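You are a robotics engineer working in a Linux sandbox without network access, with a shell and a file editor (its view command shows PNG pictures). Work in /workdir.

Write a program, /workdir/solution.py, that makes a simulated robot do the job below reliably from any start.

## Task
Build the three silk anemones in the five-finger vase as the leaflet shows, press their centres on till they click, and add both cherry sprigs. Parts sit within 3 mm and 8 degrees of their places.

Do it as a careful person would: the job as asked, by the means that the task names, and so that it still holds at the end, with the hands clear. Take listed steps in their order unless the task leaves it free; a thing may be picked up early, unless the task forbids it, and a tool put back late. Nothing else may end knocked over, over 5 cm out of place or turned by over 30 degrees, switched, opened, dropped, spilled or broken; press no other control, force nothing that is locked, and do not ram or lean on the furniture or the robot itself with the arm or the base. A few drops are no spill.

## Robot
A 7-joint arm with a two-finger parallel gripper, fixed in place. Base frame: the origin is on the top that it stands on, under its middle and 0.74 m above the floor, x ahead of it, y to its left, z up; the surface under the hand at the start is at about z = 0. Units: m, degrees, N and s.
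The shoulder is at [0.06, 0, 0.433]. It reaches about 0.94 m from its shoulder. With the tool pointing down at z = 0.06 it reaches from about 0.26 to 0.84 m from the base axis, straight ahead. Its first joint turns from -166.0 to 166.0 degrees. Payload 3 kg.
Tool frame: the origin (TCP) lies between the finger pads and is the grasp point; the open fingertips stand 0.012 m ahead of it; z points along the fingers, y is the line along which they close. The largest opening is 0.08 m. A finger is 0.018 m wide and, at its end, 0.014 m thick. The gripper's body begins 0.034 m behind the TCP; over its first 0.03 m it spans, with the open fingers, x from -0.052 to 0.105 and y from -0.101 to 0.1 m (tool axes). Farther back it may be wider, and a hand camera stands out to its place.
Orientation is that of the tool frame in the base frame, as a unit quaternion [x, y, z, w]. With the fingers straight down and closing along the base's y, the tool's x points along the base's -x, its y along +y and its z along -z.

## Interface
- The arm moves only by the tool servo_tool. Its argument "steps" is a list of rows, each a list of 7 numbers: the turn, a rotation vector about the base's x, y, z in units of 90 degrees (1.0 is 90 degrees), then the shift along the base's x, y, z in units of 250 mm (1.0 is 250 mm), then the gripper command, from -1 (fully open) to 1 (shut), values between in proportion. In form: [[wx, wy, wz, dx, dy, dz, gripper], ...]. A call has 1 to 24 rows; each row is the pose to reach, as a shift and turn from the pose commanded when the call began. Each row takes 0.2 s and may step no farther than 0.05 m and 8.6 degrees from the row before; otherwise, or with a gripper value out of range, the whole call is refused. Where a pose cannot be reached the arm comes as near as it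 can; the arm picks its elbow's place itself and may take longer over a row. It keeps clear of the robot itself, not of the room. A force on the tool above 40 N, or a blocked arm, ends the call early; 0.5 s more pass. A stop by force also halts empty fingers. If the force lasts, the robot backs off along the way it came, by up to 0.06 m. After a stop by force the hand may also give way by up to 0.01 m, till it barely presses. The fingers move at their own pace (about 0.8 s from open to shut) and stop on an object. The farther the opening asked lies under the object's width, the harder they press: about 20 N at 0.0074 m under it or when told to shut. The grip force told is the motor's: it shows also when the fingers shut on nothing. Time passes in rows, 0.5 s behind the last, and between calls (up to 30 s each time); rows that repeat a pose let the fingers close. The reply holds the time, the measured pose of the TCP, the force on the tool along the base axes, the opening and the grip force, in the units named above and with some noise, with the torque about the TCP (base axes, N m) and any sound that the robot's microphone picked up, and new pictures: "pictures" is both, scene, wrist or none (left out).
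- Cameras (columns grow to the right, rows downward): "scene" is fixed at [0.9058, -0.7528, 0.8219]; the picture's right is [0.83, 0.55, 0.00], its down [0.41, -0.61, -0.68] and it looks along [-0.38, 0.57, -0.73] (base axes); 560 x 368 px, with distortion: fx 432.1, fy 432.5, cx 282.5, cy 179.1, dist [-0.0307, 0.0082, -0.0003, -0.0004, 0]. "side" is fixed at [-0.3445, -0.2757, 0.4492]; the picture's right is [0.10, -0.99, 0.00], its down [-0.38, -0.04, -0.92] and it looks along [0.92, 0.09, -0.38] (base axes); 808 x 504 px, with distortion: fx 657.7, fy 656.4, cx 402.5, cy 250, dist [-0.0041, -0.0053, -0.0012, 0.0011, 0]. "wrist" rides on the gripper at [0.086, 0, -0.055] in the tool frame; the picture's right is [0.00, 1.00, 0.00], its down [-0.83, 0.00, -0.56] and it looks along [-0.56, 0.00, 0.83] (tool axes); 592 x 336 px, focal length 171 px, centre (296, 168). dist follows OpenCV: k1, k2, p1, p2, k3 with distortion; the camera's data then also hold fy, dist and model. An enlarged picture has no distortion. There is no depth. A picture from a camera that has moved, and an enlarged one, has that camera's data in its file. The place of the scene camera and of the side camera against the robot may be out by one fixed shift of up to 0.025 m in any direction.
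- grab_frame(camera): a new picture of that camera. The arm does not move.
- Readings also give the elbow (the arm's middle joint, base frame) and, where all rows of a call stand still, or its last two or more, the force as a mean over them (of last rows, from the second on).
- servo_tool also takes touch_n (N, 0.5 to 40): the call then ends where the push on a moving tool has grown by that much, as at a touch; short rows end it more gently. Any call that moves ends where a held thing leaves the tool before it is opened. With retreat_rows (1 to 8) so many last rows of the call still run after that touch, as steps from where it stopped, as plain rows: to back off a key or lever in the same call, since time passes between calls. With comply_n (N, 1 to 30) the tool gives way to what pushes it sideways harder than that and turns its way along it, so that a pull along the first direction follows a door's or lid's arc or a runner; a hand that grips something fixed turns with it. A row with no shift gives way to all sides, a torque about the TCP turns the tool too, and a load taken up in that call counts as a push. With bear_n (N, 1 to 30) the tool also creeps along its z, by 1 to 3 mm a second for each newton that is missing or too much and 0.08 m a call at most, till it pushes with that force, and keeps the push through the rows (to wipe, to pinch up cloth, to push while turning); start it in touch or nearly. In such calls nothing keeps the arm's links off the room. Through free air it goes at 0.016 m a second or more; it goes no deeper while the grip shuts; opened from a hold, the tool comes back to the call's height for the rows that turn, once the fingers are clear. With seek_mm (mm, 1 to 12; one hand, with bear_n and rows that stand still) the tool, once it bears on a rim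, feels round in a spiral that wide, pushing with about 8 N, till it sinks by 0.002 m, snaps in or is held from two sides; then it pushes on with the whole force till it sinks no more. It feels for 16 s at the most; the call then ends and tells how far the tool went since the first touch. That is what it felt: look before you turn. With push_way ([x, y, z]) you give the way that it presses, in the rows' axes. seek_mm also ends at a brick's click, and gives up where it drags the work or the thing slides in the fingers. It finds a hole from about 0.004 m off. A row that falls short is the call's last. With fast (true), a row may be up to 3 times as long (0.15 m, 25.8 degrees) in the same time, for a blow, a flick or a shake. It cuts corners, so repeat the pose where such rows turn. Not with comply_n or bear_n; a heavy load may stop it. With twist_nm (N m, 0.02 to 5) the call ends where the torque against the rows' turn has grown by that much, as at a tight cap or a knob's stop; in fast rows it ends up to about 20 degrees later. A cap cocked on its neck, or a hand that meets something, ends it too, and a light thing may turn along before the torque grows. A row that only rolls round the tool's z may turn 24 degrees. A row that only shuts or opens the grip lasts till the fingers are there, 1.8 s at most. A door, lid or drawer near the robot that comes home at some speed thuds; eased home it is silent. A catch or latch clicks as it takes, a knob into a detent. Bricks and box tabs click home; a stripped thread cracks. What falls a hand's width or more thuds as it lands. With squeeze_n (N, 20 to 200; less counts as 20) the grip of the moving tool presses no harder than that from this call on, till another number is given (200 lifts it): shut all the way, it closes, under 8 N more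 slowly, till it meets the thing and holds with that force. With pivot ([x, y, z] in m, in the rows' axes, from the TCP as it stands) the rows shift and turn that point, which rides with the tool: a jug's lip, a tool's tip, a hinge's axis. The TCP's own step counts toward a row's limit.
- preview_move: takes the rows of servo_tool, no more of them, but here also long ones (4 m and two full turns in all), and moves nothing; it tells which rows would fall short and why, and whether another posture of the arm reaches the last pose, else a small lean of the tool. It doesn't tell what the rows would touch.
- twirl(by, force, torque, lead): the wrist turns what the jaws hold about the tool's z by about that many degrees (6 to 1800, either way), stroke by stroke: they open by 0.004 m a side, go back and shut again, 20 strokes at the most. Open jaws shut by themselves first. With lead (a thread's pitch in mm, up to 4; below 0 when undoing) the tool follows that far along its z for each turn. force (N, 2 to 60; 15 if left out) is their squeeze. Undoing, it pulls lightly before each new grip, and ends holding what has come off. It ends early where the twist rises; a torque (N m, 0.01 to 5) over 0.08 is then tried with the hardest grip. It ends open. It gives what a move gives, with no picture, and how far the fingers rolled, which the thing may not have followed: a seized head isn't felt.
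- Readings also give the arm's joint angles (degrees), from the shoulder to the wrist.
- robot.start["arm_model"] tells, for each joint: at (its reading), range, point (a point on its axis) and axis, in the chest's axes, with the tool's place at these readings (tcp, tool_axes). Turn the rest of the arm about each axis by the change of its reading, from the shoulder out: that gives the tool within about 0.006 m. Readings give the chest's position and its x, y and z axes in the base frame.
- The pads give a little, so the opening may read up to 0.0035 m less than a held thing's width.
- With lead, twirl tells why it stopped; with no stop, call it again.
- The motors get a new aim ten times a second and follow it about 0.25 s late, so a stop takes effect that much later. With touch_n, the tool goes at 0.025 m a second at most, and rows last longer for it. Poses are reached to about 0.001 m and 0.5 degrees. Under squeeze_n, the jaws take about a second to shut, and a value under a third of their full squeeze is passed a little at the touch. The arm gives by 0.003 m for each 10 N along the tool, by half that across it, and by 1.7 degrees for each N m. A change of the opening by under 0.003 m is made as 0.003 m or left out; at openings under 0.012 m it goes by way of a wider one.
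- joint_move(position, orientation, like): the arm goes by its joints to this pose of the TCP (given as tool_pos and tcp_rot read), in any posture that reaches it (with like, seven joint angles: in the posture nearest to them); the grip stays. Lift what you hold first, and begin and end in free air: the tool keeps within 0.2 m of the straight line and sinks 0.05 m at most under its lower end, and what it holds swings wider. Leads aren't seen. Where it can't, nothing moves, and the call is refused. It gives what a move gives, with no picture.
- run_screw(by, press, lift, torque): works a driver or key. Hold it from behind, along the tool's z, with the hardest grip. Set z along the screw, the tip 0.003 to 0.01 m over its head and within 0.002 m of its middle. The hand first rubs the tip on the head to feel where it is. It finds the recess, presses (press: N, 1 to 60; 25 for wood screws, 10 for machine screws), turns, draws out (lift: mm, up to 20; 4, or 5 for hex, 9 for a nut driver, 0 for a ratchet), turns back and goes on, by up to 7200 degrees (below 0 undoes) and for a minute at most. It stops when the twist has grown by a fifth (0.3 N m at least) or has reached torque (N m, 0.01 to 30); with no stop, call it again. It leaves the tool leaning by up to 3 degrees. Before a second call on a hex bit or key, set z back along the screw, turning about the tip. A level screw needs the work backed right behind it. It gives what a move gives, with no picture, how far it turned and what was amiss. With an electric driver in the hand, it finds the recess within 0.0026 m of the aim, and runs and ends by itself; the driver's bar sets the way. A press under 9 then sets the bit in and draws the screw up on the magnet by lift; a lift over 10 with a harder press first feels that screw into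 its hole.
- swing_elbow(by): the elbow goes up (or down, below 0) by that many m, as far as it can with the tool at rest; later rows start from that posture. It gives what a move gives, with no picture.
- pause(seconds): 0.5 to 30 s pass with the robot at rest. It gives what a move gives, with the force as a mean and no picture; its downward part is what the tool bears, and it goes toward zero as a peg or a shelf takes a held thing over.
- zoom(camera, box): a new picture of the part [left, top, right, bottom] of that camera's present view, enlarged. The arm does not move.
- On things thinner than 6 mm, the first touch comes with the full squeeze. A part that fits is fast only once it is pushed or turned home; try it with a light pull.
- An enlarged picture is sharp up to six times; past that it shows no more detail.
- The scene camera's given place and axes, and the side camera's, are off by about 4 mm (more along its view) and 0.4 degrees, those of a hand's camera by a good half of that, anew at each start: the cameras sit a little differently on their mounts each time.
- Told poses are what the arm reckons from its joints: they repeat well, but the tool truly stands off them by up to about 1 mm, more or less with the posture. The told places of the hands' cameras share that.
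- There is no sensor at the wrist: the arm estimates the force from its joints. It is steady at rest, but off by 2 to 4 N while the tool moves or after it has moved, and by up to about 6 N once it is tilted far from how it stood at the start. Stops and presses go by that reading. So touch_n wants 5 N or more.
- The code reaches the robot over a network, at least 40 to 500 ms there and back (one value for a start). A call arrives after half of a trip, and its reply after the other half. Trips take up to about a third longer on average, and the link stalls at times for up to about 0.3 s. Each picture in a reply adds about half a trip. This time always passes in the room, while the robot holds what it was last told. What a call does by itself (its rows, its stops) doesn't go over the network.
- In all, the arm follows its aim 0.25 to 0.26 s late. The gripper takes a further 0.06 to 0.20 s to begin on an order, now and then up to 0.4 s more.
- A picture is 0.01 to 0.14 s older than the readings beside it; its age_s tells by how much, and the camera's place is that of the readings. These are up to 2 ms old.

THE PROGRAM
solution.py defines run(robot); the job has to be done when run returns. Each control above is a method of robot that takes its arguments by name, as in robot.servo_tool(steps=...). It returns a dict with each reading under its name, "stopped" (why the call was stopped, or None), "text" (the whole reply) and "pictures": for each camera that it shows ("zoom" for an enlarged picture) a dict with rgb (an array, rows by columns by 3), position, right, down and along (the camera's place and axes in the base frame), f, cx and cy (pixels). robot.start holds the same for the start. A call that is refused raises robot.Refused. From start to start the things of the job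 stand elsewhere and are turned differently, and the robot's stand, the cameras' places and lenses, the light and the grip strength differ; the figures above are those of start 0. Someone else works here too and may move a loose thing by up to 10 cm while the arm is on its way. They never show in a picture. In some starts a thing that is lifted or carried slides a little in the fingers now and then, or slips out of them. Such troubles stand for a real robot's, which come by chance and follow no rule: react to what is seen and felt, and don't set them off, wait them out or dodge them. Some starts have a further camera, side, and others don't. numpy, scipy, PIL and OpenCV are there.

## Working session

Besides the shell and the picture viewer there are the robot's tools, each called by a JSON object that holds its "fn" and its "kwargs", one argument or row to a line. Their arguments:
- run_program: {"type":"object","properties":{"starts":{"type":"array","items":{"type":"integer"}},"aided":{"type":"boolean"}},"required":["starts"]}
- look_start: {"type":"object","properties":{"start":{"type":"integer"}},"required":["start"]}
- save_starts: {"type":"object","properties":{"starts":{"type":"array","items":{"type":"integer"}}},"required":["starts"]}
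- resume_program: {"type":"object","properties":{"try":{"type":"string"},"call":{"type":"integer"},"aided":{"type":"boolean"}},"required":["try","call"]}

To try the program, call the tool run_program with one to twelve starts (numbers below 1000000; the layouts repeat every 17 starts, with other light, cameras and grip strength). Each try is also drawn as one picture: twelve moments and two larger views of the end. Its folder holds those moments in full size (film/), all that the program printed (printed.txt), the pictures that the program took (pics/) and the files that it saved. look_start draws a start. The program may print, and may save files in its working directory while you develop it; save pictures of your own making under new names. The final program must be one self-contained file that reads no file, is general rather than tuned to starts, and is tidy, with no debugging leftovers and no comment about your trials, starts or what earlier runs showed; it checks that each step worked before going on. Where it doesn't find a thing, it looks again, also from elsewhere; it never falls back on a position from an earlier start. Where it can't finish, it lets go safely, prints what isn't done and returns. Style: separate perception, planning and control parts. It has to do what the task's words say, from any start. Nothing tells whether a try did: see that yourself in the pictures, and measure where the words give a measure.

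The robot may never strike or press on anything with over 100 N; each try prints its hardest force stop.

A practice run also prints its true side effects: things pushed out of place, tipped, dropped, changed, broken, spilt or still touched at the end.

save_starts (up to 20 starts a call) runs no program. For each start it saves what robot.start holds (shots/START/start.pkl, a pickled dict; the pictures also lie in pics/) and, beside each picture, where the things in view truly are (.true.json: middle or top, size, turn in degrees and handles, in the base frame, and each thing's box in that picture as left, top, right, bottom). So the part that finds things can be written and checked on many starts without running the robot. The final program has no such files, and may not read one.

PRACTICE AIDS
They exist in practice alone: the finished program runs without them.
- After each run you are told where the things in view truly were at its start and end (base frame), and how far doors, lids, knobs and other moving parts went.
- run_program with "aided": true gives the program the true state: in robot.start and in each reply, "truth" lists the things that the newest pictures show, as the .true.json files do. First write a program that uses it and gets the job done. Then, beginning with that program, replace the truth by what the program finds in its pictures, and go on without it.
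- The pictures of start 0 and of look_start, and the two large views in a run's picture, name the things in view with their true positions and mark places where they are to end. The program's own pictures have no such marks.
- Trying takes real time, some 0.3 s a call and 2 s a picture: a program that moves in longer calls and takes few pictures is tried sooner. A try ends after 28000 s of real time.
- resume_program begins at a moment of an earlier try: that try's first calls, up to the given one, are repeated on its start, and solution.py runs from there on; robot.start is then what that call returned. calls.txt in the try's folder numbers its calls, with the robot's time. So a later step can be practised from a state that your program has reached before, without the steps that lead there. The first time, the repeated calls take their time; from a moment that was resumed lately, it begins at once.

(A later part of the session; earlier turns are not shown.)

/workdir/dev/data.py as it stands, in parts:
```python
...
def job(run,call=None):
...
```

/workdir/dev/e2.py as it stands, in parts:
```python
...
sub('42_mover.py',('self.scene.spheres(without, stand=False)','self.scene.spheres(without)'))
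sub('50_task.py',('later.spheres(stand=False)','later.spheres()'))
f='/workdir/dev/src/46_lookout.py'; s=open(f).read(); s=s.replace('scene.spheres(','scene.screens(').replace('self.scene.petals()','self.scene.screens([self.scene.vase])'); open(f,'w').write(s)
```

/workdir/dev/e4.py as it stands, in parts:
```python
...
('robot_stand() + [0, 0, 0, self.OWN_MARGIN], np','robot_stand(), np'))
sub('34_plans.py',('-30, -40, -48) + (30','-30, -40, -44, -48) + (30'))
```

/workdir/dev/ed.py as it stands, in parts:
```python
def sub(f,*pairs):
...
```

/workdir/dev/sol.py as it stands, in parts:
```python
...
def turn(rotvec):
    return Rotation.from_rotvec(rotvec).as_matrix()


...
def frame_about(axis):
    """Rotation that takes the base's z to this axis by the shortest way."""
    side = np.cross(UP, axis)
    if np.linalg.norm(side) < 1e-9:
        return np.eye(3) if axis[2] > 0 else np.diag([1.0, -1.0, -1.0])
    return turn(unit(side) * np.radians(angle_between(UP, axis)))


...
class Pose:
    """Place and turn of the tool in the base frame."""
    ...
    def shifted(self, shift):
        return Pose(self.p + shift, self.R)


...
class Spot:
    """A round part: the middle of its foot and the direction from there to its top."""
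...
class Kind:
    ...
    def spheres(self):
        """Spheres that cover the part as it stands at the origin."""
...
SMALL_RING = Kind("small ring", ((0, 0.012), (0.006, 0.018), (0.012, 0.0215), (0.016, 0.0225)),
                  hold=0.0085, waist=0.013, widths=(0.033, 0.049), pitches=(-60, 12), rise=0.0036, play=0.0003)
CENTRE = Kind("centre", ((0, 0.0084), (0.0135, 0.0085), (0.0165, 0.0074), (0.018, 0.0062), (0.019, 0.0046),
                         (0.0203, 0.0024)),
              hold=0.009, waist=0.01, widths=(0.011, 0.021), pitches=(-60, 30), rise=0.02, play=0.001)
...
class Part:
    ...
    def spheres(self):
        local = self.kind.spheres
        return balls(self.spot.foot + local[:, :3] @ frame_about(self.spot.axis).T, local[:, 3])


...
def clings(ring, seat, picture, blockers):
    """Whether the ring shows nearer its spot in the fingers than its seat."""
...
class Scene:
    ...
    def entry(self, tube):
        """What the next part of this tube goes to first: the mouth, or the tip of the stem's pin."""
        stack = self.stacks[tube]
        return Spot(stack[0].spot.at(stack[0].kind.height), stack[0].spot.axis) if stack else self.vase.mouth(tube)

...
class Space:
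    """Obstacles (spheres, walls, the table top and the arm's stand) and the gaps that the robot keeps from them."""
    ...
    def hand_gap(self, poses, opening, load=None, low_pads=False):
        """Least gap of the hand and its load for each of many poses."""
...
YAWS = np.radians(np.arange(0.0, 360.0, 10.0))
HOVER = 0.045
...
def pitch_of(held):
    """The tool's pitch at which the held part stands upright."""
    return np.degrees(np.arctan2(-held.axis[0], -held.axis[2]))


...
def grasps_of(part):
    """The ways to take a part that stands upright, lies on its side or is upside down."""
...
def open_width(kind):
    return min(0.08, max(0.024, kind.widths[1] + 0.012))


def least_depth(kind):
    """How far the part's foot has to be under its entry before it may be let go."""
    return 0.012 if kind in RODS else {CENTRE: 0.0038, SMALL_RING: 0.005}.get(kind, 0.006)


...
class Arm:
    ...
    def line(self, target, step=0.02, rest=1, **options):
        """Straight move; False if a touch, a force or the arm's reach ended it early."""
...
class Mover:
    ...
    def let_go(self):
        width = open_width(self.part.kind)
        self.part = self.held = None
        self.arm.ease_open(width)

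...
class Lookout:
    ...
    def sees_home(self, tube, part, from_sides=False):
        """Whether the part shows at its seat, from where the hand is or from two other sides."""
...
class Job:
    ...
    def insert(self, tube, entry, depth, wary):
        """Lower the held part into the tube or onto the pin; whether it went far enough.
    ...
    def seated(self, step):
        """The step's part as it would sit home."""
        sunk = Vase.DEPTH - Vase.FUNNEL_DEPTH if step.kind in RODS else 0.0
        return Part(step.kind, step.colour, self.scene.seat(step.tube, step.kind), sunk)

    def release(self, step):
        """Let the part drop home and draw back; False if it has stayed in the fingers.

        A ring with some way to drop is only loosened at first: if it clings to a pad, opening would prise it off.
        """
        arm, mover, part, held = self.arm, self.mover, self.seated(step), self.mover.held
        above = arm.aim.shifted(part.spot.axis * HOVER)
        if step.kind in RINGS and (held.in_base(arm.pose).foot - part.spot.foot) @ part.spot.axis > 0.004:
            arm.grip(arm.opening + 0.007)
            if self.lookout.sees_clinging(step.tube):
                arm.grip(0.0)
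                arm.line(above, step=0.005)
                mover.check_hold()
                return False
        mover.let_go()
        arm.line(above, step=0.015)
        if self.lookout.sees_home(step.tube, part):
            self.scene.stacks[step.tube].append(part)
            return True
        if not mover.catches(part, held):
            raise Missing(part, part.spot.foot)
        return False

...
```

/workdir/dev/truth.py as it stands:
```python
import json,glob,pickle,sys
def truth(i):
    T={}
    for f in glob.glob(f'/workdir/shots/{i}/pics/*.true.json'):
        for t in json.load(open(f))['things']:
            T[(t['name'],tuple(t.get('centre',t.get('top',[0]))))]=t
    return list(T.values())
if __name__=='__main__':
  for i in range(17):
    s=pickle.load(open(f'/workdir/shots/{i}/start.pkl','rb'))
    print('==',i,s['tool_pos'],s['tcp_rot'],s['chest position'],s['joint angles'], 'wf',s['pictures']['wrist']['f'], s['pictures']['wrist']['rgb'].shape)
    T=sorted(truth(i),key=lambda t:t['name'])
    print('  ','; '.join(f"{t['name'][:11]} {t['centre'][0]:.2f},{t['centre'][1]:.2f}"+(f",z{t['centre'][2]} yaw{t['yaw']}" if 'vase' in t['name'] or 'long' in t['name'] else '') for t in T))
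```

```bash
cd /workdir; cat dev/src/46_lookout.py; sed -n '/^def clings/,/^def /p;/^def sits_home/,/^def /p' dev/src/26_parts.py
```

```text
# ======================================================================================
# Control: looking
# ======================================================================================

class Lookout:
    """Takes the hand's camera to where things can be seen, and keeps the scene up to date."""

    def __init__(self, mover):
        self.mover, self.arm, self.planner, self.scene = mover, mover.arm, mover.planner, mover.scene
        self.overviews = 0

    def look_at(self, part, margin):
        kind, spot = part.kind, part.spot
        return self.arm.look(np.vstack([circle(spot.at(height), spot.axis, kind.radius + margin, 8)
                                        for height in (part.sunk - margin / 2, kind.height + margin / 2)]))

    def from_sides(self, target, distance, shot, count=2, slants=(25, 15, 35), yaws=YAWS[::2], costs=0.0):
        """Pictures of the target, each from another side."""
        space, pictures, costs = self.mover.space(), [], np.zeros(len(yaws)) + costs
        for _ in range(count + 1):
            plans = (self.planner.view(space, target, distance + farther, yaws, steep, self.arm.q, self.arm.opening,
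                                       self.mover.load, costs)
                     for farther, steep in ((0, slants), (0.06, (*slants, 45)), (0.13, (*slants, 45))))
            plan = len(pictures) < count and next(filter(None, plans), None)
            if not plan:
                break
            if self.mover.reach(plan, space):
                pictures.append(shot())
            costs += 20 * np.maximum(heading(yaws) @ unit(plan.ready.R[:, 0] * [-1, -1, 0]) - 0.3, 0)
        return pictures

    # ---- the table as a whole ----

    def overview(self):
        """Pictures of the whole table from high above, from other places than the last time."""
        table, arm, pictures = self.scene.table, self.arm, []
        if self.scene.known:
            space = self.mover.space()
        else:
            self.mover.rise(0.33)
            space = self.mover.unknown_space()
        outward = np.sign(table.along @ (table.middle - self.mover.kin.shoulder))
        under = ((0.5, 0.3), (0.7, 0.5), (0.35, 0.1))[self.overviews % 3]
        self.overviews += 1
        for place in np.array([(0, 1), (1, 1), (1, -1), (0, -1), (-1, -1), (-1, 1)]) * outward:
            target = table.share(*(place * [0.6, 0.5]))
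            plan = self.planner.overhead(space, table.share(*(place * under)), target, table.along * outward,
                                         arm.q, arm.opening, self.mover.load)
            if self.mover.reach(plan, space):
                pictures.append(arm.look_ahead(target))
        if not pictures:
            raise Trouble("the arm can't get above the table")
        return pictures

    def survey(self, first_pictures):
        """Find the table and all that stands on it."""
        scene, arm = self.scene, self.arm
        scene.table = find_table(first_pictures) or find_table(arm.look_from_afar())
        if scene.table is None:
            raise Trouble("the table isn't to be seen")
        for _ in range(4):
            pictures = self.overview()
            arm.cast = np.median([picture.own_cast() for picture in pictures], 0)
            scene.table = find_table(pictures) or scene.table
            self.note_fixtures(pictures)
            if scene.known and self.locate_vase(calibrate=True):
                break
        else:
            raise Trouble("the vase, the rack and the leaflet aren't all to be seen")
        self.note_fixtures([picture.correct(arm.camera_error) for picture in pictures], keep_vase=True)
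        scene.loose += find_loose(pictures, scene.table, scene.screens())
        self.look_at_rack()

    def note_fixtures(self, pictures, keep_vase=False):
        scene = self.scene
        scene.leaflet = find_leaflet(pictures, scene.table) or scene.leaflet
        vase = None if keep_vase else find_vase(pictures, scene.table)
        if vase is not None:
            scene.move_vase(vase)
        rack = find_rack(pictures, scene.table, scene.vase)
        if rack is not None and (scene.rack is None or rack.apart(scene.rack) > 0.012):
            scene.loose = [part for part in scene.loose if not part.sunk] + [
                Part(LONG_STEM, "", rack.hole(index), Rack.DEPTH) for index in range(len(Rack.HOLES))]
        scene.rack = rack or scene.rack

    def look_again(self, doubt_vase=False):
        """A new overview; whatever has moved is noted anew or forgotten. Returns its pictures."""
        scene = self.scene
        pictures = self.overview()
        vase = find_vase(pictures, scene.table)
        moved = vase is not None and vase.apart(scene.vase) > 0.012
        self.note_fixtures(pictures, keep_vase=not moved)
        scene.loose = [part for part in scene.loose if not shows_gone(part, pictures)]
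        if moved or doubt_vase:
            self.locate_vase()
        return pictures

    def locate_vase(self, calibrate=False):
        """Measure the vase from several sides, and with it how the hand's camera sits; whether all views agree."""
        scene, arm, vase = self.scene, self.arm, self.scene.vase
        turns = np.radians(np.arange(0, 360, 15))
        pictures = self.from_sides(vase.mouth(2).foot, 0.15 if calibrate else 0.27,
                                   lambda: arm.look(vase.spheres()[-70:, :3]), 4 if calibrate else 2, (35, 25, 15),
                                   vase.yaw + np.pi / 4 + turns, 0.5 * np.abs(np.sin(2 * turns)))
        if not pictures:
            return False
        vase, fit = fit_vase(vase, pictures, 0.012, np.array([0.003] * 3 + [0.3] * 3) * calibrate,
                             [tube for tube, stack in enumerate(scene.stacks) if stack],
                             scene.screens([vase] + [part for part in scene.loose if not part.colour]))
        if min(fit.supports) < 0.35:
            return False
        arm.camera_error = fit.camera_error
        scene.move_vase(vase)
        return True

    def look_at_rack(self):
        """Note anew what stands in the rack."""
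        scene, rack = self.scene, self.scene.rack
        corners = rack.place([(along, 0, height) for along in (-0.11, 0.11) for height in (0.0, 0.17)])
        turns = np.radians([side + turn_ for side in (90, 270) for turn_ in (0, -20, 20, -40, 40)])
        pictures = self.from_sides(corners.mean(0), 0.27, lambda: self.arm.look(corners), 1, (40, 30),
                                   rack.yaw + turns, np.abs(np.cos(turns)))
        if pictures:
            scene.loose = [part for part in scene.loose if not part.sunk] + find_racked(pictures, rack)

    # ---- a part that has gone astray ----

    def find(self, kind, colour, near=None):
        """Look for one more such part: in the rack, round a place, then all over the table."""
        scene, arm, tried = self.scene, self.arm, []
        count = len(scene.stock(kind, colour))
        looks = [self.look_again, self.look_again]
        if near is not None:
            near = near * [1, 1, 0]
            looks.insert(0, lambda: self.from_sides(near, 0.33, lambda: arm.look_ahead(near), slants=(10, 20, 30)))
        for look in looks:
            if kind in RODS:
                self.look_at_rack()
            if len(scene.stock(kind, colour)) > count:
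                return True
            places = stray_places(kind, colour, look(), scene.table, scene.screens())
            for place in [place for place in places
                          if all(np.linalg.norm(place - other) > 0.008 for other in tried)][:3]:
                tried.append(place)
                if self.examine(kind, colour, place):
                    return True
        return False

    def examine(self, kind, colour, place):
        """Look closely at a place; whether a part lies there that wasn't known."""
        scene, target = self.scene, place + UP * 0.008
        distance, size = (0.24, 0.1) if kind in RODS else (0.19, kind.radius + 0.02)
        pictures = self.from_sides(target, distance, lambda: self.arm.look(circle(target, UP, size, 8)))
        part = pictures and fit_fallen(kind, colour, resting_spots(kind, place, pictures), pictures, scene.screens())
        if not part or any(np.linalg.norm(part.middle - other.middle) < 0.008 for other in scene.stock(kind, colour)):
            return False
        scene.loose.append(part)
        return True

    # ---- close looks from where the hand is ----

    def measure(self, part, radius):
        """Look at a part that rests on the table or in the rack."""
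        picture, upright = self.look_at(part, radius), part.spot.axis[2] > 0.9
        lean, spin = 1.5 if part.sunk else 0.0, 0.0 if upright else 4.0
        frame = Pose(part.spot.at(part.sunk) if upright else part.middle, np.eye(3))
        spot, fit = fit_part(part, [picture], frame, [radius / 2, radius / 2, 0.0002, lean, lean, spin], radius,
                             self.scene.screens([part]))
        if fit.support >= (SURE if upright else 0.3) and fit.visible > 0.1:
            part.spot = spot
        elif not (blossoms_show(picture, part.spot) if part.kind is SPRIG else radius < 0.005 and fit.support > 0.25):
            raise Missing(part, part.middle)

    def measure_held(self):
        """Look at the held part: how far it has moved in the fingers, None if it can't be made out."""
        mover, part, before = self.mover, self.mover.part, self.mover.held
        part.spot, part.sunk = before.in_base(self.arm.pose), 0.0
        spot, fit = fit_held(part, self.look_at(part, 0.008), self.scene.screens([self.scene.vase]))
        if fit.support < (0.3 if part.kind in RODS else SURE):
            return None
        part.spot, mover.held = spot, spot.in_tool(self.arm.pose)
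        return np.linalg.norm(mover.held.foot - before.foot) + 0.03 * np.linalg.norm(mover.held.axis - before.axis)

    def measure_entry(self, tube):
        """Look at the mouth or the pin that the held part goes to; None if it doesn't show there."""
        scene, stack, entry = self.scene, self.scene.stacks[tube], self.scene.entry(tube)
        blockers = np.vstack([scene.screens(stack + [scene.vase]), self.mover.part.spheres()])
        if not stack:
            spot, fit = fit_mouth(entry, [self.arm.look(circle(entry.foot, entry.axis, 0.025, 8))], 0.005, blockers)
            return spot if fit.support > 0.3 else None
        picture = self.arm.look(np.vstack([circle(entry.at(z), entry.axis, 0.018, 8) for z in (0.004, -0.035)]))
        fit = fit_pin(stack, [picture], 0.005, blockers)
        if fit.support <= 0.3:
            return None
        scene.move_stack(tube, fit.move)
        return scene.entry(tube)

    def still_holds(self, tube, depth):
        """Whether the held part, this deep under its entry, is still where it was in the fingers."""
        scene, part = self.scene, self.mover.part
        shown = replace(part, spot=self.mover.held.in_base(self.arm.pose), sunk=max(depth, 0.0) * (part.kind in RODS))
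        picture = self.look_at(shown, 0.025 if part.kind in RODS else 0.008)
        return still_held(shown, picture, scene.screens(scene.stacks[tube] + [scene.vase]))

    def sees_clinging(self, tube):
        """Whether the ring that the fingers have just loosened hangs on one of them."""
        scene, shown = self.scene, replace(self.mover.part, spot=self.mover.held.in_base(self.arm.pose))
        return clings(shown, scene.seat(tube, shown.kind), self.look_at(shown, 0.012),
                      scene.screens(scene.stacks[tube] + [scene.vase]))

    def sees_home(self, tube, part, from_sides=False):
        """Whether the part shows at its seat, from where the hand is or from two other sides."""
        scene, stack = self.scene, self.scene.stacks[tube]
        if from_sides:
            pictures = self.from_sides(part.spot.at(part.kind.height), 0.14, lambda: self.look_at(part, 0.01))
        else:
            pictures = [self.look_at(part, 0.01)]
        return bool(pictures) and sits_home(part, stack, pictures, scene.screens(stack + [scene.vase]))
def clings(ring, seat, picture, blockers):
    """Whether the ring shows nearer its spot in the fingers than its seat."""
    ahead = unit(np.cross(picture.tool.R[:, 1], seat.axis))
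    axes = np.column_stack([ahead, np.cross(seat.axis, ahead), seat.axis])
    spot, fit = max((fit_part(replace(ring, spot=start), [picture], Pose(start.foot, axes),
                              [0.001, 0.003, 0.004, 8, 3, 0], 0.006, blockers) for start in (seat, ring.spot)),
                    key=lambda found: found[1].support)
    _log("CLING", ((spot.foot - seat.foot) @ axes * 1000).round(1), ((ring.spot.foot - seat.foot) @ axes * 1000).round(1), round(fit.support, 2))
    return fit.support > 0.35 and (spot.foot - (seat.foot + ring.spot.foot) / 2) @ seat.axis > 0


def fit_mouth(mouth, pictures, radius, blockers=()):
def sits_home(part, stack, pictures, blockers):
    """Whether the pictures show the part at its spot on top of the stack, or in the empty tube."""
    if part.kind is SPRIG:
        return all(blossoms_show(picture, part.spot) for picture in pictures)
    frame = Pose(part.spot.at(part.sunk), frame_about(part.spot.axis))
    if part.kind in STEMS:
        return fit_part(part, pictures, frame, [0.0005, 0.0005, 0.002, 1, 1, 0], 0.006, blockers)[1].support > 0.35
    stem, bare = stack[0], part.kind is not CENTRE

    def edges_of(picture, move):
        return [edge.only(~(bare & covered(picture, edge.points, stem.spot, stem.kind.outline[4:])))
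                for edge in part_edges(picture, part, part.spot.in_base(move))]
    aside = 0.0004 * len(pictures)
    fit = Fit(edges_of, pictures, frame, [aside, aside, 0.004, 2, 2, 0], blockers=blockers).run(0.006)
    spot = part.spot.in_base(fit.move)
    height = (spot.foot - part.spot.foot) @ part.spot.axis
    _log("SEAT", part, round(height * 1000, 2), angle_between(spot.axis, part.spot.axis).round(1), round(fit.support, 2))
    return (fit.support > 0.35 and angle_between(spot.axis, part.spot.axis) < 10
            and (abs(height) < 0.0023 if bare else -0.004 < height < 0.008))


def resting_spots(kind, place, pictures):
```

```bash
cd /workdir; cat dev/src/26_parts.py
```

```text
def rod_edges(picture, spot, pieces, low, **traits):
    """The silhouette of convex pieces on one axis, from a height up; each piece has a weight."""
    edges = []
    for outline, weight in pieces:
        if outline[-1][0] > low + 0.002:
            cut = ((low, outline[0][1]),) + outline[1:] if outline[0][0] < low else outline
            edge = outline_edge(picture, spot, cut, **traits)
            keep = (edge.points - spot.foot) @ spot.axis > (low + 0.0005 if low else -1)
            for other, _ in pieces:
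                if other is not outline and other[-1][0] > low + 0.002:
                    keep &= ~covered(picture, edge.points, spot, other)
            edges.append(replace(edge.only(keep), weight=weight))
    return edges


def foot_edge(picture, kind, spot):
    """The end of a rod, as far as it shows past the rod's wider top."""
    top, traits = (kind.outline[2:], {"darker": True}) if kind is SPRIG else (kind.outline[1:], {"colour": "green"})
    edge = circle_edge(picture, spot, 0.0005, SHAFT_RADIUS, 36, **traits)
    down = unit(picture.project(spot.foot) - picture.project(spot.at(0.01)))
    edge = replace(edge.only(edge.normals @ down > 0.4), weight=0.4)
    return edge.only(~covered(picture, edge.points, spot, top) & ~picture.behind_hand(edge.points))


def foot_shows(picture, kind, spot, blockers):
    edge = foot_edge(picture, kind, spot)
    edge = edge.only(~hidden_by(blockers, picture.eye, edge.points))
    if edge.weight < 0.2 or not picture.inside(picture.project(edge.points), 3).all():
        return False
    found, strength = nearest_steps(picture, edge, 1.5)
    if edge.colour:
        strength *= 1 - picture.sample(picture.colour(edge.colour), found + 4 * edge.normals)
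    return strength.mean() > 0.45


def stick_edges(picture, part, spot):
    """The edges of a stem or a sprig; where it stands in a hole, that hole's rim is one of them."""
    kind = part.kind
    if part.sunk:
        end = circle_edge(picture, spot, part.sunk, Rack.BORE_RADIUS, 24, darker=True, weight=0.5)
        end = end.only(~covered(picture, end.points, spot, ((part.sunk, SHAFT_RADIUS), (0.06, SHAFT_RADIUS)), 0.0)
                       & ~covered(picture, end.points, spot, kind.outline[2:], 0.002))
    else:
        end = foot_edge(picture, kind, spot)
    if kind in STEMS:
        shaft, collar, pin = ((0, SHAFT_RADIUS), kind.outline[1]), kind.outline[1:4], kind.outline[4:]
        return [end] + rod_edges(picture, spot, [(shaft, 0.35), (collar, 0.3), (pin, 0.35)], part.sunk, colour="green")
    head = outline_edge(picture, spot, kind.outline[2:], colour="pink", weight=0.3, rough=True)
    shaft = rod_edges(picture, spot, [(((0, 0.0037), (0.066, SHAFT_RADIUS)), 0.9)], part.sunk, darker=True)[0]
    return [end, head, shaft.only(~covered(picture, shaft.points, spot, kind.outline[2:], 0.003))]


def centre_edges(picture, spot):
    """Its string of gold beads, and its dark outline away from them."""
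    beads = circle_edge(picture, spot, BEADS_HEIGHT, BEADS_RADIUS, 48, colour="gold", beads=True, weight=0.7)
    body = outline_edge(picture, spot, CENTRE.outline, darker=True, weight=0.8)
    heights = (body.points - spot.foot) @ spot.axis
    return [beads.only(~hidden_by(balls(spot.at(np.array([0.006, 0.0115])), 0.0085), picture.eye, beads.points)),
            body.only((heights < 0.006) | (heights > 0.0145)), replace(body, rough=True, weight=0.3)]


def part_edges(picture, part, spot):
    """The edges of a part at this spot."""
    kind = part.kind
    if kind in RODS:
        return stick_edges(picture, part, spot)
    if kind is CENTRE:
        return centre_edges(picture, spot)
    facing = unit(picture.eye - spot.foot) @ spot.axis
    weight = min(1, 2 * abs(facing))
    hole = circle_edge(picture, spot, kind.rise if facing > 0 else COUNTERSINK, HOLE_RADIUS, 24,
                       darker=True, weight=0.4 * weight)
    if kind is CALYX and facing < -0.4:
        return [circle_edge(picture, spot, *kind.outline[1], 64, colour="green", weight=0.4), hole,
                circle_edge(picture, spot, 0.0, HOLE_RADIUS + COUNTERSINK, 32, weight=0.2)]
    if kind is CALYX:
        rim = (circle_edge(picture, spot, kind.rise, 0.0135, 64) if facing > 0.4
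               else outline_edge(picture, spot, kind.outline))
        return [replace(rim, colour="green", weight=0.6), hole]
    hub = circle_edge(picture, spot, kind.rise if facing > 0 else 0.0, HUB_RADIUS, 48, weight=0.6 * weight)
    petals = outline_edge(picture, spot, [(height - 0.001, radius - 0.001) for height, radius in kind.outline[1:]],
                          colour=part.colour if part.colour in COLOURS else "plain", weight=0.6, rough=True)
    return [petals] + [edge.only(seen_through(picture, edge.points, spot, kind.height - 0.001, kind.radius - 0.001)
                                 | (facing < 0)) for edge in (hub, hole)]


def fit_part(part, pictures, frame, spread, radius, blockers=()):
    """Where the pictures show the part, and the fit."""
    fit = Fit(lambda picture, move: part_edges(picture, part, part.spot.in_base(move)),
              pictures, frame, spread, blockers=blockers).run(radius)
    return part.spot.in_base(fit.move), fit


def blossoms_show(picture, spot):
    """Whether a sprig's head shows at this spot; from above it hides the shaft."""
    return np.mean(picture.colour_at("pink", circle(spot.at(0.1), spot.axis, 0.006, 16), 0.0)) > 0.4


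def fit_from(part, start, picture, spread, radius, blockers=()):
    """Fit a held part, beginning with it at this spot."""
    fit = Fit(lambda picture, move: part_edges(picture, part, start.in_base(move)), [picture], picture.tool, spread,
              blockers=blockers)
    fit.search(radius).refine((9, 7, 6, 5, 4, 3, 2.5, 2))
    return start.in_base(fit.move), fit


def swung(spot, tool, roll, swing):
    """The spot turned between the fingers by these degrees."""
    R = turn(tool.R @ np.radians([roll, swing, 0]))
    return spot.in_base(Pose(tool.p - R @ tool.p, R))


def slid(kind, spot, picture, length):
    """A held rod slid down by this length and swung so that its foot shows at the same place."""
    sight, grip = unit(spot.foot - picture.eye), spot.at(kind.hold)
    foot = spot.foot + sight * length / max(-sight @ spot.axis, 0.3)
    return Spot(foot, unit(grip - foot))


def fit_held_rod(part, picture, blockers):
    """The nearest swing at which the rod's foot shows; a stem's collar then tells how far it has slid."""
    def sound(found):
        return found[1].support > SURE and foot_shows(picture, part.kind, found[0], blockers)
    first = fit_part(part, [picture], picture.tool, [0.001, 0.0007, 0.001, 1.5, 2, 0], 0.005, blockers)
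    others = (fit_from(part, swung(part.spot, picture.tool, 0, swing), picture, [0.002, 0.002, 0.004, 3, 3, 0], 0.004,
                       blockers) for size in range(0, 28, 3) for swing in {size, -size})
    spot, fit = best = next(filter(sound, chain([first], others)), first)
    if part.kind in STEMS and fit.support < 0.8:
        for length in (-0.008, -0.004, 0.004, 0.008, 0.012, 0.016):
            other = fit_from(part, slid(part.kind, spot, picture, length), picture, [0.001] * 3 + [1, 1, 0], 0.002,
                             blockers)
            if sound(other) and other[1].support > max(fit.support + 0.12, best[1].support):
                best = other
    return best


def fit_held(part, picture, blockers):
    """Where the part sits in the fingers; it may have slid or swung since it was last seen."""
    if part.kind in RODS:
        return fit_held_rod(part, picture, blockers)
    spot, best = fit_part(part, [picture], picture.tool, [0.002, 0.0007, 0.001, 1.5, 4, 0], 0.005)
    score = best.score + 0.06
    for roll, swing in [(roll, swing) for swing in (0, -16, 16, -32, 32) for roll in (0, -12, 12)]:
        if best.support > 0.72:
            break
        other, fit = fit_from(part, swung(part.spot, picture.tool, roll, swing), picture,
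                              [0.005, 0.002, 0.005, 12, 12, 0], 0.012)
        if fit.score - 0.002 * abs(swing) > score:
            spot, best, score = other, fit, fit.score - 0.002 * abs(swing)
    return spot, best


def shaft_share(part, picture, points, blockers):
    """The share of these places at which a rod like this one shows; a half if they are out of sight."""
    points = points[~picture.behind_hand(points, 0.0015) & ~hidden_by(blockers, picture.eye, points)
                    & picture.inside(picture.project(points))]
    if len(points) < 3:
        return 0.5
    if part.kind in STEMS:
        return np.mean(picture.colour_at("green", points) > 0.4)
    side = unit(np.cross(part.spot.axis, picture.eye - points[0])) * 0.0065
    middle, left, right = (picture.sample(picture.tones, picture.project(points + way * side))[:, 2]
                           for way in (0, -1, 1))
    return np.mean((middle < np.minimum(left, right) - 0.15) | (middle < np.maximum(left, right) - 0.6)
                   | (picture.colour_at("pink", points) > 0.4))


def still_held(part, picture, blockers):
    """False where the picture shows that the held part has left its spot: a rod has to end where it should."""
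    if part.kind in RODS:
        end, axis = part.spot.at(part.sunk), part.spot.axis
        beyond = unit(np.cross(axis, np.cross(picture.eye - end, axis)))
        own, past = (shaft_share(part, picture, segment(end + way * near, end + way * far, 0.0007), blockers)
                     for way, near, far in ((axis, 0.002, 0.012), (beyond, 0.0075, 0.011)))
        _log("SHOWN", own, past)
        return own >= 0.5 >= past
    spot, fit = fit_part(part, [picture], picture.tool, [0.002, 0.001, 0.001, 3, 4, 0], 0.005)
    return fit.support > 0.3 and np.linalg.norm(np.cross(spot.foot - part.spot.foot, part.spot.axis)) < 0.003


def clings(ring, seat, picture, blockers):
    """Whether the ring shows nearer its spot in the fingers than its seat."""
    ahead = unit(np.cross(picture.tool.R[:, 1], seat.axis))
    axes = np.column_stack([ahead, np.cross(seat.axis, ahead), seat.axis])
    spot, fit = max((fit_part(replace(ring, spot=start), [picture], Pose(start.foot, axes),
                              [0.001, 0.003, 0.004, 8, 3, 0], 0.006, blockers) for start in (seat, ring.spot)),
                    key=lambda found: found[1].support)
    _log("CLING", ((spot.foot - seat.foot) @ axes * 1000).round(1), ((ring.spot.foot - seat.foot) @ axes * 1000).round(1), round(fit.support, 2))
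    return fit.support > 0.35 and (spot.foot - (seat.foot + ring.spot.foot) / 2) @ seat.axis > 0


def fit_mouth(mouth, pictures, radius, blockers=()):
    fit = Fit(lambda picture, move: mouth_edges(picture, mouth.in_base(move)), pictures,
              Pose(mouth.foot, np.eye(3)), [radius / 2, radius / 2, 0.0002, 0, 0, 0], blockers=blockers).run(radius)
    return mouth.in_base(fit.move), fit


def fit_pin(stack, pictures, radius, blockers=()):
    """Fit the stem by its pin and by the topmost of the parts on it."""
    stem, top = stack[0], stack[-1]

    def edges_of(picture, move):
        spot = stem.spot.in_base(move)
        if top is stem:
            return part_edges(picture, stem, spot)
        pin = stem.kind.outline[4:]
        low = (top.spot.at(top.kind.rise) - stem.spot.foot) @ stem.spot.axis
        edges = rod_edges(picture, spot, [(pin, 1.0)], low, colour="green")
        return edges + [replace(edge, weight=edge.weight * 0.5).only(~covered(picture, edge.points, spot, pin))
                        for edge in part_edges(picture, top, top.spot.in_base(move))]
    frame = Pose(stem.spot.at(stem.sunk), frame_about(stem.spot.axis))
    return Fit(edges_of, pictures, frame, [radius / 4, radius / 4, 0.0003, 0.7, 0.7, 0], blockers=blockers).run(radius)


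def sits_home(part, stack, pictures, blockers):
    """Whether the pictures show the part at its spot on top of the stack, or in the empty tube."""
    if part.kind is SPRIG:
        return all(blossoms_show(picture, part.spot) for picture in pictures)
    frame = Pose(part.spot.at(part.sunk), frame_about(part.spot.axis))
    if part.kind in STEMS:
        return fit_part(part, pictures, frame, [0.0005, 0.0005, 0.002, 1, 1, 0], 0.006, blockers)[1].support > 0.35
    stem, bare = stack[0], part.kind is not CENTRE

    def edges_of(picture, move):
        return [edge.only(~(bare & covered(picture, edge.points, stem.spot, stem.kind.outline[4:])))
                for edge in part_edges(picture, part, part.spot.in_base(move))]
    aside = 0.0004 * len(pictures)
    fit = Fit(edges_of, pictures, frame, [aside, aside, 0.004, 2, 2, 0], blockers=blockers).run(0.006)
    spot = part.spot.in_base(fit.move)
    height = (spot.foot - part.spot.foot) @ part.spot.axis
    _log("SEAT", part, round(height * 1000, 2), angle_between(spot.axis, part.spot.axis).round(1), round(fit.support, 2))
    return (fit.support > 0.35 and angle_between(spot.axis, part.spot.axis) < 10
            and (abs(height) < 0.0023 if bare else -0.004 < height < 0.008))


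def resting_spots(kind, place, pictures):
    """The ways in which a part that shows at this place may lie there, the likeliest first."""
    if kind in RODS:
        seen_at, test = (0.092, ("bark", 0.005, 0.06)) if kind is SPRIG else (kind.height / 2, ("green", 0.01, 0.11))
        spots = [Spot(place + UP * 0.006 - axis * seen_at, axis) for axis in heading(np.radians(range(0, 360, 4)))]
        evidence = np.array([rod_evidence(pictures, spot, *test) for spot in spots])
        evidence = ndimage.gaussian_filter1d(evidence, 1.5, mode="wrap")
        peaks = np.flatnonzero(evidence == ndimage.maximum_filter1d(evidence, 15, mode="wrap"))
        return [Spot(spots[i].at(slide), spots[i].axis)
                for i in peaks[np.argsort(-evidence[peaks])[:2]] for slide in (0.0, -0.022, 0.022)]
    tilts = np.radians([40, 75, 105, 140] if kind in RINGS else [90])
    axes = [UP, -UP] + [UP * np.cos(tilt) + side * np.sin(tilt) for tilt in tilts for side in heading(YAWS[::4])]
    return [resting(kind, place, axis) for axis in axes]


def resting(kind, middle, axis):
    """The spot at which the part lies on the table with its middle over a place."""
    lowest = min(height * axis[2] - radius * np.hypot(*axis[:2]) for height, radius in kind.outline)
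    return Spot((middle - axis * kind.height / 2) * [1, 1, 0] - UP * lowest, axis)


def petals_match(ring, pictures):
    """Whether petals of the ring's colour reach as far as its rim, and no farther."""
    def share(grow):
        rim = circle(ring.spot.at(ring.kind.height - 0.002), ring.spot.axis, ring.kind.radius + grow, 24)
        return np.mean([picture.sample(likeness(picture, ring.colour), picture.project(rim)) for picture in pictures])
    return share(-0.005) > 0.45 > share(0.004)


def fit_fallen(kind, colour, spots, pictures, blockers):
    """The part as it lies, fitted from the best of several first guesses; None if none holds."""
    found, score = None, 0.3
    for start in spots:
        part, tilt = Part(kind, colour, start), 6 if kind in RODS else 12
        fit = fit_part(part, pictures, Pose(part.middle, np.eye(3)), [0.008] * 3 + [tilt] * 3, 0.016, blockers)[1]
        part.spot = start.in_base(fit.refine((6, 5, 4, 3, 2.5, 2)).move)
        lowest = part.spheres()[:, 2].min()
        rating = fit.score - 30 * max(lowest - 0.003, -0.002 - lowest, 0.0)
        if rating > score and min(fit.supports) > 0.25 and (kind not in RINGS or petals_match(part, pictures)):
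            found, score = part, rating
        if score > 0.75:
            break
    if found and kind not in RODS and found.spheres()[:, 2].min() < 0.003:
        axis = found.spot.axis
        found.spot = resting(kind, found.middle, UP * np.sign(axis[2]) if abs(axis[2]) > 0.985 else axis)
    _log("FALLEN", kind.name, found and (found.middle * 1000, found.spot.axis), round(score, 2))
    return found


# ======================================================================================
# Perception: what is known of the room
# ======================================================================================

@dataclass
class Scene:
    table: Table = None
    vase: Vase = None
    rack: Rack = None
    leaflet: Leaflet = None
    loose: list = field(default_factory=list)
    stacks: list = field(default_factory=lambda: [[] for _ in range(5)])   # what each tube holds, from below

    @property
    def parts(self):
        return self.loose + [part for stack in self.stacks for part in stack]

    @property
    def known(self):
        return all(thing is not None for thing in (self.vase, self.rack, self.leaflet))

    def stock(self, kind, colour):
        return [part for part in self.loose if part.kind is kind and part.colour == colour]

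    def spheres(self, without=()):
        things = [thing for thing in [self.vase, self.rack, self.leaflet] + self.parts
                  if thing is not None and not any(thing is other for other in without)]
        return np.vstack([thing.spheres() for thing in things])

    def screens(self, without=()):
        """What may hide a thing from the camera."""
        return np.vstack([robot_stand(), self.spheres(without) + [0, 0, 0, 0.001]])

    def walls(self):
        """The room's walls run along the table behind the leaflet and past the end it stands at."""
        table = self.table
        along, across, _ = np.sign(table.local(self.leaflet.middle + self.leaflet.across * Leaflet.DEPTH))
        plate = np.array(STAND)[CORNERS, np.arange(3)]
        end = max(Table.HALF[0] + 0.07, (along * table.local(plate)[:, 0]).max() + 0.03)
        return [(table.share(0, across), -across * table.across),
                (table.place([along * end, 0, 0]), -along * table.along)]

    def entry(self, tube):
        """What the next part of this tube goes to first: the mouth, or the tip of the stem's pin."""
        stack = self.stacks[tube]
        return Spot(stack[0].spot.at(stack[0].kind.height), stack[0].spot.axis) if stack else self.vase.mouth(tube)

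    def seat(self, tube, kind):
        """Where the next part of this tube belongs."""
        stack = self.stacks[tube]
        if not stack:
            mouth = self.vase.mouth(tube)
            return Spot(mouth.at(-Vase.DEPTH), mouth.axis)
        stem = stack[0]
        below = sum(part.kind.rise + part.kind.play for part in stack)
        return Spot(stem.spot.at(stem.kind.height - PIN_LENGTH + below + kind.play), stem.spot.axis)

    def move_stack(self, tube, move):
        for part in self.stacks[tube]:
            part.spot = part.spot.in_base(move)

    def move_vase(self, vase):
        """The vase is the same either way round; it keeps the nearer of the two headings."""
        self.vase = self.vase or vase
        spin = turn(UP * ((vase.yaw - self.vase.yaw + np.pi / 2) % np.pi - np.pi / 2))
        move = Pose(vase.middle - spin @ self.vase.middle, spin)
        self.vase = Vase(vase.middle, self.vase.yaw + rotvec_of(spin)[2])
        for tube in range(5):
            self.move_stack(tube, move)
```

```bash
cd /workdir; sed -n '/^def hand_boxes/,/^class Space/p' dev/src/30_kinematics.py; sed -n '/def hand_gap/,/def sight_gap/p' dev/src/30_kinematics.py; cat dev/data.py; grep -h DEPTH runs/047_*/log.txt | grep -E "small|centre" | awk '{print $3,$4,$(NF-1),$NF}' | sort | uniq -c | sort -k2 | head -60
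```

```text
def hand_boxes(opening):
    """The hand as boxes in the tool frame: low corner and high corner. The first two are the pads."""
    y = opening / 2
    fingers = [((-0.009, y, -0.009), (0.009, y + 0.015, 0.012)),
               ((-0.0105, y, -0.02), (0.0105, y + 0.023, -0.005)),
               ((-0.0105, y, -0.036), (0.0105, y + 0.027, -0.018))]
    boxes = []
    for low, high in fingers:
        boxes += [(low, high), ((low[0], -high[1], low[2]), (high[0], -low[1], high[2]))]
    return np.array(boxes + [
        ((-0.021, -0.102, -0.125), (0.021, 0.104, -0.034)), ((-0.031, -0.05, -0.11), (0.031, 0.05, -0.06)),
        ((-0.053, -0.03, -0.082), (-0.02, 0.03, -0.044)), ((0.074, -0.014, -0.085), (0.107, 0.014, -0.046)),
        ((0.02, -0.007, -0.102), (0.08, 0.007, -0.068)), ((-0.044, -0.044, -0.17), (0.044, 0.044, -0.106)),
        ((0.0, -0.086, -0.152), (0.075, 0.0, -0.106))])


CORNERS = np.array([(i, j, k) for i in (0, 1) for j in (0, 1) for k in (0, 1)])


def box_gaps(boxes, points):
    """Distance from each point to the nearest of the boxes."""
    best = np.full(points.shape[:-1], np.inf, np.float32)
    coordinates = np.moveaxis(points, -1, 0).astype(np.float32, order="C")
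    for box in boxes.astype(np.float32):
        np.minimum(best, sum((x - np.clip(x, low, high)) ** 2 for x, low, high in zip(coordinates, *box)), out=best)
    return np.sqrt(best)


@dataclass
class Load:
    """A held part, in tool axes."""
    kind: Kind
    held: Spot

    @cached_property
    def points(self):
        return np.vstack([circle(self.held.at(height), self.held.axis, radius, 12)
                          for height, radius in self.kind.outline])

    def gaps(self, points):
        height = (points - self.held.foot) @ self.held.axis
        out = np.linalg.norm(points - self.held.at(height), axis=-1)
        return np.min([np.hypot(np.maximum(out - max(a, b), 0), height - np.clip(height, low, high))
                       for (low, a), (high, b) in zip(self.kind.outline, self.kind.outline[1:])], 0)


STAND = ((-0.24, -0.13, 0.07), (0.155, 0.22, 0.1))   # the plate that carries the arm, as a box


def robot_stand():
    """The plate that carries the arm and the round foot under it, as spheres."""
    low, high = np.array(STAND) + [[0.004], [-0.004]]
    length, width, thickness = np.diag(high - low)
    sides = [sheet(corner, edge, thickness, 0.012) for corner, edge in
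             ((low, length), (low, width), (low + width, length), (low + length, width))]
    top = sheet(low + 0.011, length * 0.94, width * 0.94, 0.024)
    foot = circle(np.array([0.0, 0.0, 0.035]), UP, 0.105, 36)
    mast = segment([-0.19, 0.17, 0.1], [-0.19, 0.17, 0.9], 0.04)
    return np.vstack([balls(np.vstack(sides), 0.007), balls(top, 0.018), balls(foot, 0.03), balls(mast, 0.04)])


class Space:
    def hand_gap(self, poses, opening, load=None, low_pads=False):
        """Least gap of the hand and its load for each of many poses."""
        boxes = hand_boxes(opening)
        own = np.vstack([*boxes[:, CORNERS, np.arange(3)]] + ([load.points] if load else []))
        bounds = np.array([(own.min(0), own.max(0))])
        corners = poses.p[:, None] + own @ np.swapaxes(poses.R, 1, 2)
        gap = corners[:, 16 if low_pads else 0:, 2].min(1) + self.TABLE_CREDIT
        for point, normal in self.walls:
            gap = np.minimum(gap, ((corners - point) @ normal).min(1))
        for at in range(0, len(gap), 32):
            some = slice(at, at + 32)
            near = self._near(corners[some], 0.06)
            if len(near):
                local = (near[:, :3] - poses.p[some, None]) @ poses.R[some]
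                gaps = box_gaps(bounds, local) - near[:, 3]
                close = gaps < 0.05
                exact = np.minimum(box_gaps(boxes, local[close]), load.gaps(local[close]) if load else np.inf)
                gaps[close] = exact - np.broadcast_to(near[:, 3], close.shape)[close]
                gap[some] = np.minimum(gap[some], gaps.min(1))
        return np.minimum(gap, 0.05)

    def arm_gap(self, q, opening=0.08):
        """Least gap of the links from the room, and of the hand and forearm from the trunk."""
        kin = self.kin
        centres, radii = kin.spheres(q), kin.SPHERES[:, 4]
        trunk, moving = centres[:, kin.TRUNK], centres[:, kin.TRUNK.stop:]
        sizes = radii[kin.TRUNK.stop:] + self.ARM_MARGIN
        gap = (moving[..., 2] - sizes).min(1)
        for point, normal in self.walls:
            gap = np.minimum(gap, ((moving - point) @ normal - sizes).min(1))
        near = self._near(moving, 0.13)
        if len(near):
            apart = (cdist(moving.reshape(-1, 3), near[:, :3]) - near[:, 3]).min(1)
            gap = np.minimum(gap, (apart.reshape(len(q), -1) - sizes).min(1))
        apart = np.linalg.norm(centres[:, kin.FOREARM, None] - trunk[:, None], axis=-1)
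        gap = np.minimum(gap, (apart - radii[kin.FOREARM, None] - radii[kin.TRUNK]).min((1, 2)) - self.OWN_MARGIN)
        tool = kin.forward(q)
        own = box_gaps(hand_boxes(opening), (trunk - tool.p[:, None]) @ tool.R) - radii[kin.TRUNK]
        return np.minimum(np.minimum(gap, own.min(1) - self.ARM_MARGIN), 0.05)

    def gap(self, q, opening, load=None):
        return np.minimum(self.arm_gap(q, opening), self.hand_gap(self.kin.forward(q), opening, load))

    def sight_gap(self, eyes, target):
import pickle,glob,sys,numpy as np,cv2,importlib
sys.path.insert(0,'/workdir/dev')
import sol as S
from truth import truth
def start(i): return pickle.load(open(f'/workdir/shots/{i}/start.pkl','rb'))
def survey(i):
    f=glob.glob(f'/workdir/runs/00[78]_start{i}/survey.pkl')[0]
    return [S.Picture(d,None,S.Pose(p,R),o) for d,p,R,o in pickle.load(open(f,'rb'))]
def table(i): return S.find_table([S.Picture(p) for k,p in start(i)['pictures'].items() if k!='side'])
def mont(ims,cols,scale=1,name='/workdir/dev/m.png'):
    ims=[cv2.resize(i,None,fx=scale,fy=scale,interpolation=cv2.INTER_AREA if scale<1 else cv2.INTER_CUBIC) if scale!=1 else i for i in ims]
    H=max(i.shape[0] for i in ims); W=max(i.shape[1] for i in ims)
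    rows=(len(ims)+cols-1)//cols
    out=np.zeros((H*rows,W*cols,3),np.uint8)
    for k,i in enumerate(ims): out[k//cols*H:k//cols*H+i.shape[0],k%cols*W:k%cols*W+i.shape[1]]=i
    cv2.imwrite(name,out[:,:,::-1])
def dots(p,pts,im=None,col=(255,255,0),r=0):
    im=p.rgb.copy() if im is None else im
    for u,v in p.project(np.reshape(pts,(-1,3))):
        if abs(u)<1e4 and abs(v)<1e4: cv2.circle(im,(int(u),int(v)),r,col,1)
    return im
def old(f,err=None,opening=0.08):
    d=pickle.load(open('/workdir/runs/'+f+'.pkl','rb'))
    return S.Picture(d,err,S.Pose(np.array(d['tool_pos']),np.array(d['tool_R'])) if 'tool_R' in d else None,opening)
def show(p,edges,k=1,im=None,col=(255,255,0)):
    im=cv2.resize(p.rgb,None,fx=k,fy=k,interpolation=cv2.INTER_CUBIC) if im is None else im
    for e in edges:
        for u,v in p.project(e.points)*k:
            if abs(u)<1e4 and abs(v)<1e4: cv2.circle(im,(int(u),int(v)),0 if k<2 else 1,(255,0,255) if e.rough else col,-1)
    return im
KINDS={k.name:k for k in (S.LONG_STEM,S.SHORT_STEM,S.SPRIG,S.CALYX,S.LARGE_RING,S.SMALL_RING,S.CENTRE)}
def rundir(run): return '/workdir/runs/'+run if isinstance(run,str) else glob.glob(f'/workdir/runs/{run:03d}_*')[0]
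def pic(run,n):
    d,p,R,o,e,*c=pickle.load(open(rundir(run)+f'/p{n:03d}.pkl','rb'))
    d=dict(d); d['rgb']=cv2.imdecode(d['rgb'],1); return S.Picture(d,e,S.Pose(p,R),o,*c)
def job(run,call=None):
    import fake
    d=rundir(run); i=int(d.split('start')[1].split('_')[0])%17
    f=sorted(glob.glob(d+'/state*.pkl'))[-1] if call is None else d+f'/state{call:04d}.pkl'
    st=pickle.load(open(f,'rb')); j=S.Job(fake.Fake(i)); s=j.scene
    t=st['table']; s.table=S.Table(t['middle'],t['yaw'] if 'yaw' in t else np.arctan2(t['along'][1],t['along'][0]))
    for k,c in (('vase',S.Vase),('rack',S.Rack),('leaflet',S.Leaflet)): setattr(s,k,st[k] and c(*st[k]))
    P=lambda p:S.Part(KINDS[p[0]],p[1],S.Spot(p[2],p[3]),p[4])
    s.loose=[P(p) for p in st['loose']]; s.stacks=[[P(p) for p in x] for x in st['stacks']]
    j.arm.camera_error=st['err']; j.arm.q=st['q']; j.arm.cast=st.get('cast'); return j
      1 blue small 4.3 5.0
      1 blue small 4.4 5.0
      1 blue small 4.7 5.0
      1 blue small 4.8 5.0
      2 blue small 4.9 5.0
      1 blue small 5.0 5.0
      1 blue small 5.1 5.0
      2 blue small 5.2 5.0
      2 blue small 5.3 5.0
      1 centre 0 2.9 3.8
      2 centre 0 3.3 3.8
      2 centre 0 3.4 3.8
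      1 centre 0 3.6 3.8
      3 centre 0 3.8 3.8
      3 centre 0 3.9 3.8
      1 centre 2 2.9 3.8
      1 centre 2 3.4 3.8
      1 centre 2 3.5 3.8
      1 centre 2 3.6 3.8
      1 centre 2 3.7 3.8
      1 centre 2 3.8 3.8
      3 centre 2 4.1 3.8
      1 centre 2 4.2 3.8
      1 centre 2 4.4 3.8
      2 centre 4 3.3 3.8
      1 centre 4 3.4 3.8
      3 centre 4 3.6 3.8
      3 centre 4 3.8 3.8
      1 centre 4 3.9 3.8
      2 centre 4 4.2 3.8
      1 red small 4.5 5.0
      3 red small 4.6 5.0
      2 red small 5.0 5.0
      6 red small 5.1 5.0
      1 red small 5.4 5.0
      1 white small 4.0 5.0
      1 white small 4.4 5.0
      3 white small 4.6 5.0
      1 white small 4.7 5.0
      2 white small 4.8 5.0
      2 white small 5.0 5.0
      2 white small 5.1 5.0
      1 white small 5.2 5.0
      1 white small 5.7 5.0
```

```bash
cd /workdir/dev; python3 - <<'E'
import sys; sys.path.insert(0,'.')
from ed import sub
sub('15_things.py',("hold=0.0085, waist=0.013","hold=0.007, waist=0.013"))
sub('34_plans.py',("{CENTRE: 0.0038, SMALL_RING: 0.005}","{CENTRE: 0.0038, SMALL_RING: 0.0033}"))
sub('26_parts.py',(("def clings(","def fit_mouth"),""))
sub('46_lookout.py',(("    def sees_clinging","    def sees_home"),""))
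sub('50_task.py',(('        """Let the part drop home and draw back; False if it has stayed in the fingers.\n','        if self.lookout.sees_home(step.tube, part):'),
'''        """Let the part drop home and draw back; False if it has stayed in the fingers."""
        arm, mover, part, held = self.arm, self.mover, self.seated(step), self.mover.held
        mover.let_go()
        arm.line(arm.aim.shifted(part.spot.axis * HOVER), step=0.015)
'''))
E
cat ed.py; ./build.sh; sed -n '/def release/,/def place/p' src/50_task.py; grep -n "def fit_mouth\|def sees_home" sol.py
cat > t1.py <<'E'
from data import *
j=job('047_start92'); s=j.scene
for kind,n in ((S.SMALL_RING,3),(S.CENTRE,4),(S.LARGE_RING,2)):
  st=[x[:] for x in s.stacks]; s.stacks=[x[:n] for x in st]
  e=s.entry(2); sp=S.Space(j.mover.kin,np.vstack([p.spheres() for p in s.stacks[2][1:]]),[])
  for g in S.grasps_of(S.Part(kind,'',S.Spot(np.zeros(3),S.UP))):
    R=S.frame_about(e.axis)@S.turn(S.YAWS[:, None]*S.UP)@S.frame_about(g.held.axis).T
    lv=S.Pose(e.foot-R@g.held.foot,R).shifted(-e.axis*S.least_depth(kind))
    print(kind.name,round(S.pitch_of(g.held)),*[(sp.hand_gap(lv,w).min()*1e3).round(1) for w in (np.mean(kind.widths),S.open_width(kind))])
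  s.stacks=st
E
python3 t1.py
```

```text
def sub(f,*pairs):
    f='/workdir/dev/src/'+f if '/' not in f else f
    s=open(f).read()
    for a,b in pairs:
        if isinstance(a,tuple):
            i=s.index(a[0]); j=s.index(a[1],i) if a[1] else len(s); s=s[:i]+b+s[j:]
        else:
            assert s.count(a)==1,(f,a,s.count(a)); s=s.replace(a,b)
    open(f,'w').write(s)
    def release(self, step):
        """Let the part drop home and draw back; False if it has stayed in the fingers."""
        arm, mover, part, held = self.arm, self.mover, self.seated(step), self.mover.held
        mover.let_go()
        arm.line(arm.aim.shifted(part.spot.axis * HOVER), step=0.015)
        if self.lookout.sees_home(step.tube, part):
            self.scene.stacks[step.tube].append(part)
            return True
        if not mover.catches(part, held):
            raise Missing(part, part.spot.foot)
        return False

    def place(self, step):
1103:def fit_mouth(mouth, pictures, radius, blockers=()):
2328:    def sees_home(self, tube, part, from_sides=False):
small ring 0 1.1 1.7
small ring -10 1.4 2.2
small ring 10 1.4 2.2
small ring -20 1.2 2.0
small ring 20 1.2 2.0
small ring -30 1.6 2.2
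small ring -40 1.2 1.8
small ring -44 1.7 2.2
small ring -48 1.8 2.6
centre 0 0.7 0.7
centre -10 0.8 0.8
centre 10 0.8 0.8
centre -20 0.8 0.8
centre 20 0.8 0.8
centre -30 0.8 0.8
centre -40 0.7 0.7
centre -44 0.8 0.8
centre -48 0.7 0.7
large ring 0 20.4 28.7
large ring -10 20.9 29.1
large ring 10 20.9 29.1
large ring -20 20.6 28.9
large ring 20 20.6 28.9
large ring -30 20.5 28.7
large ring -40 20.4 28.7
large ring -44 20.5 28.7
large ring -48 20.5 28.8
```

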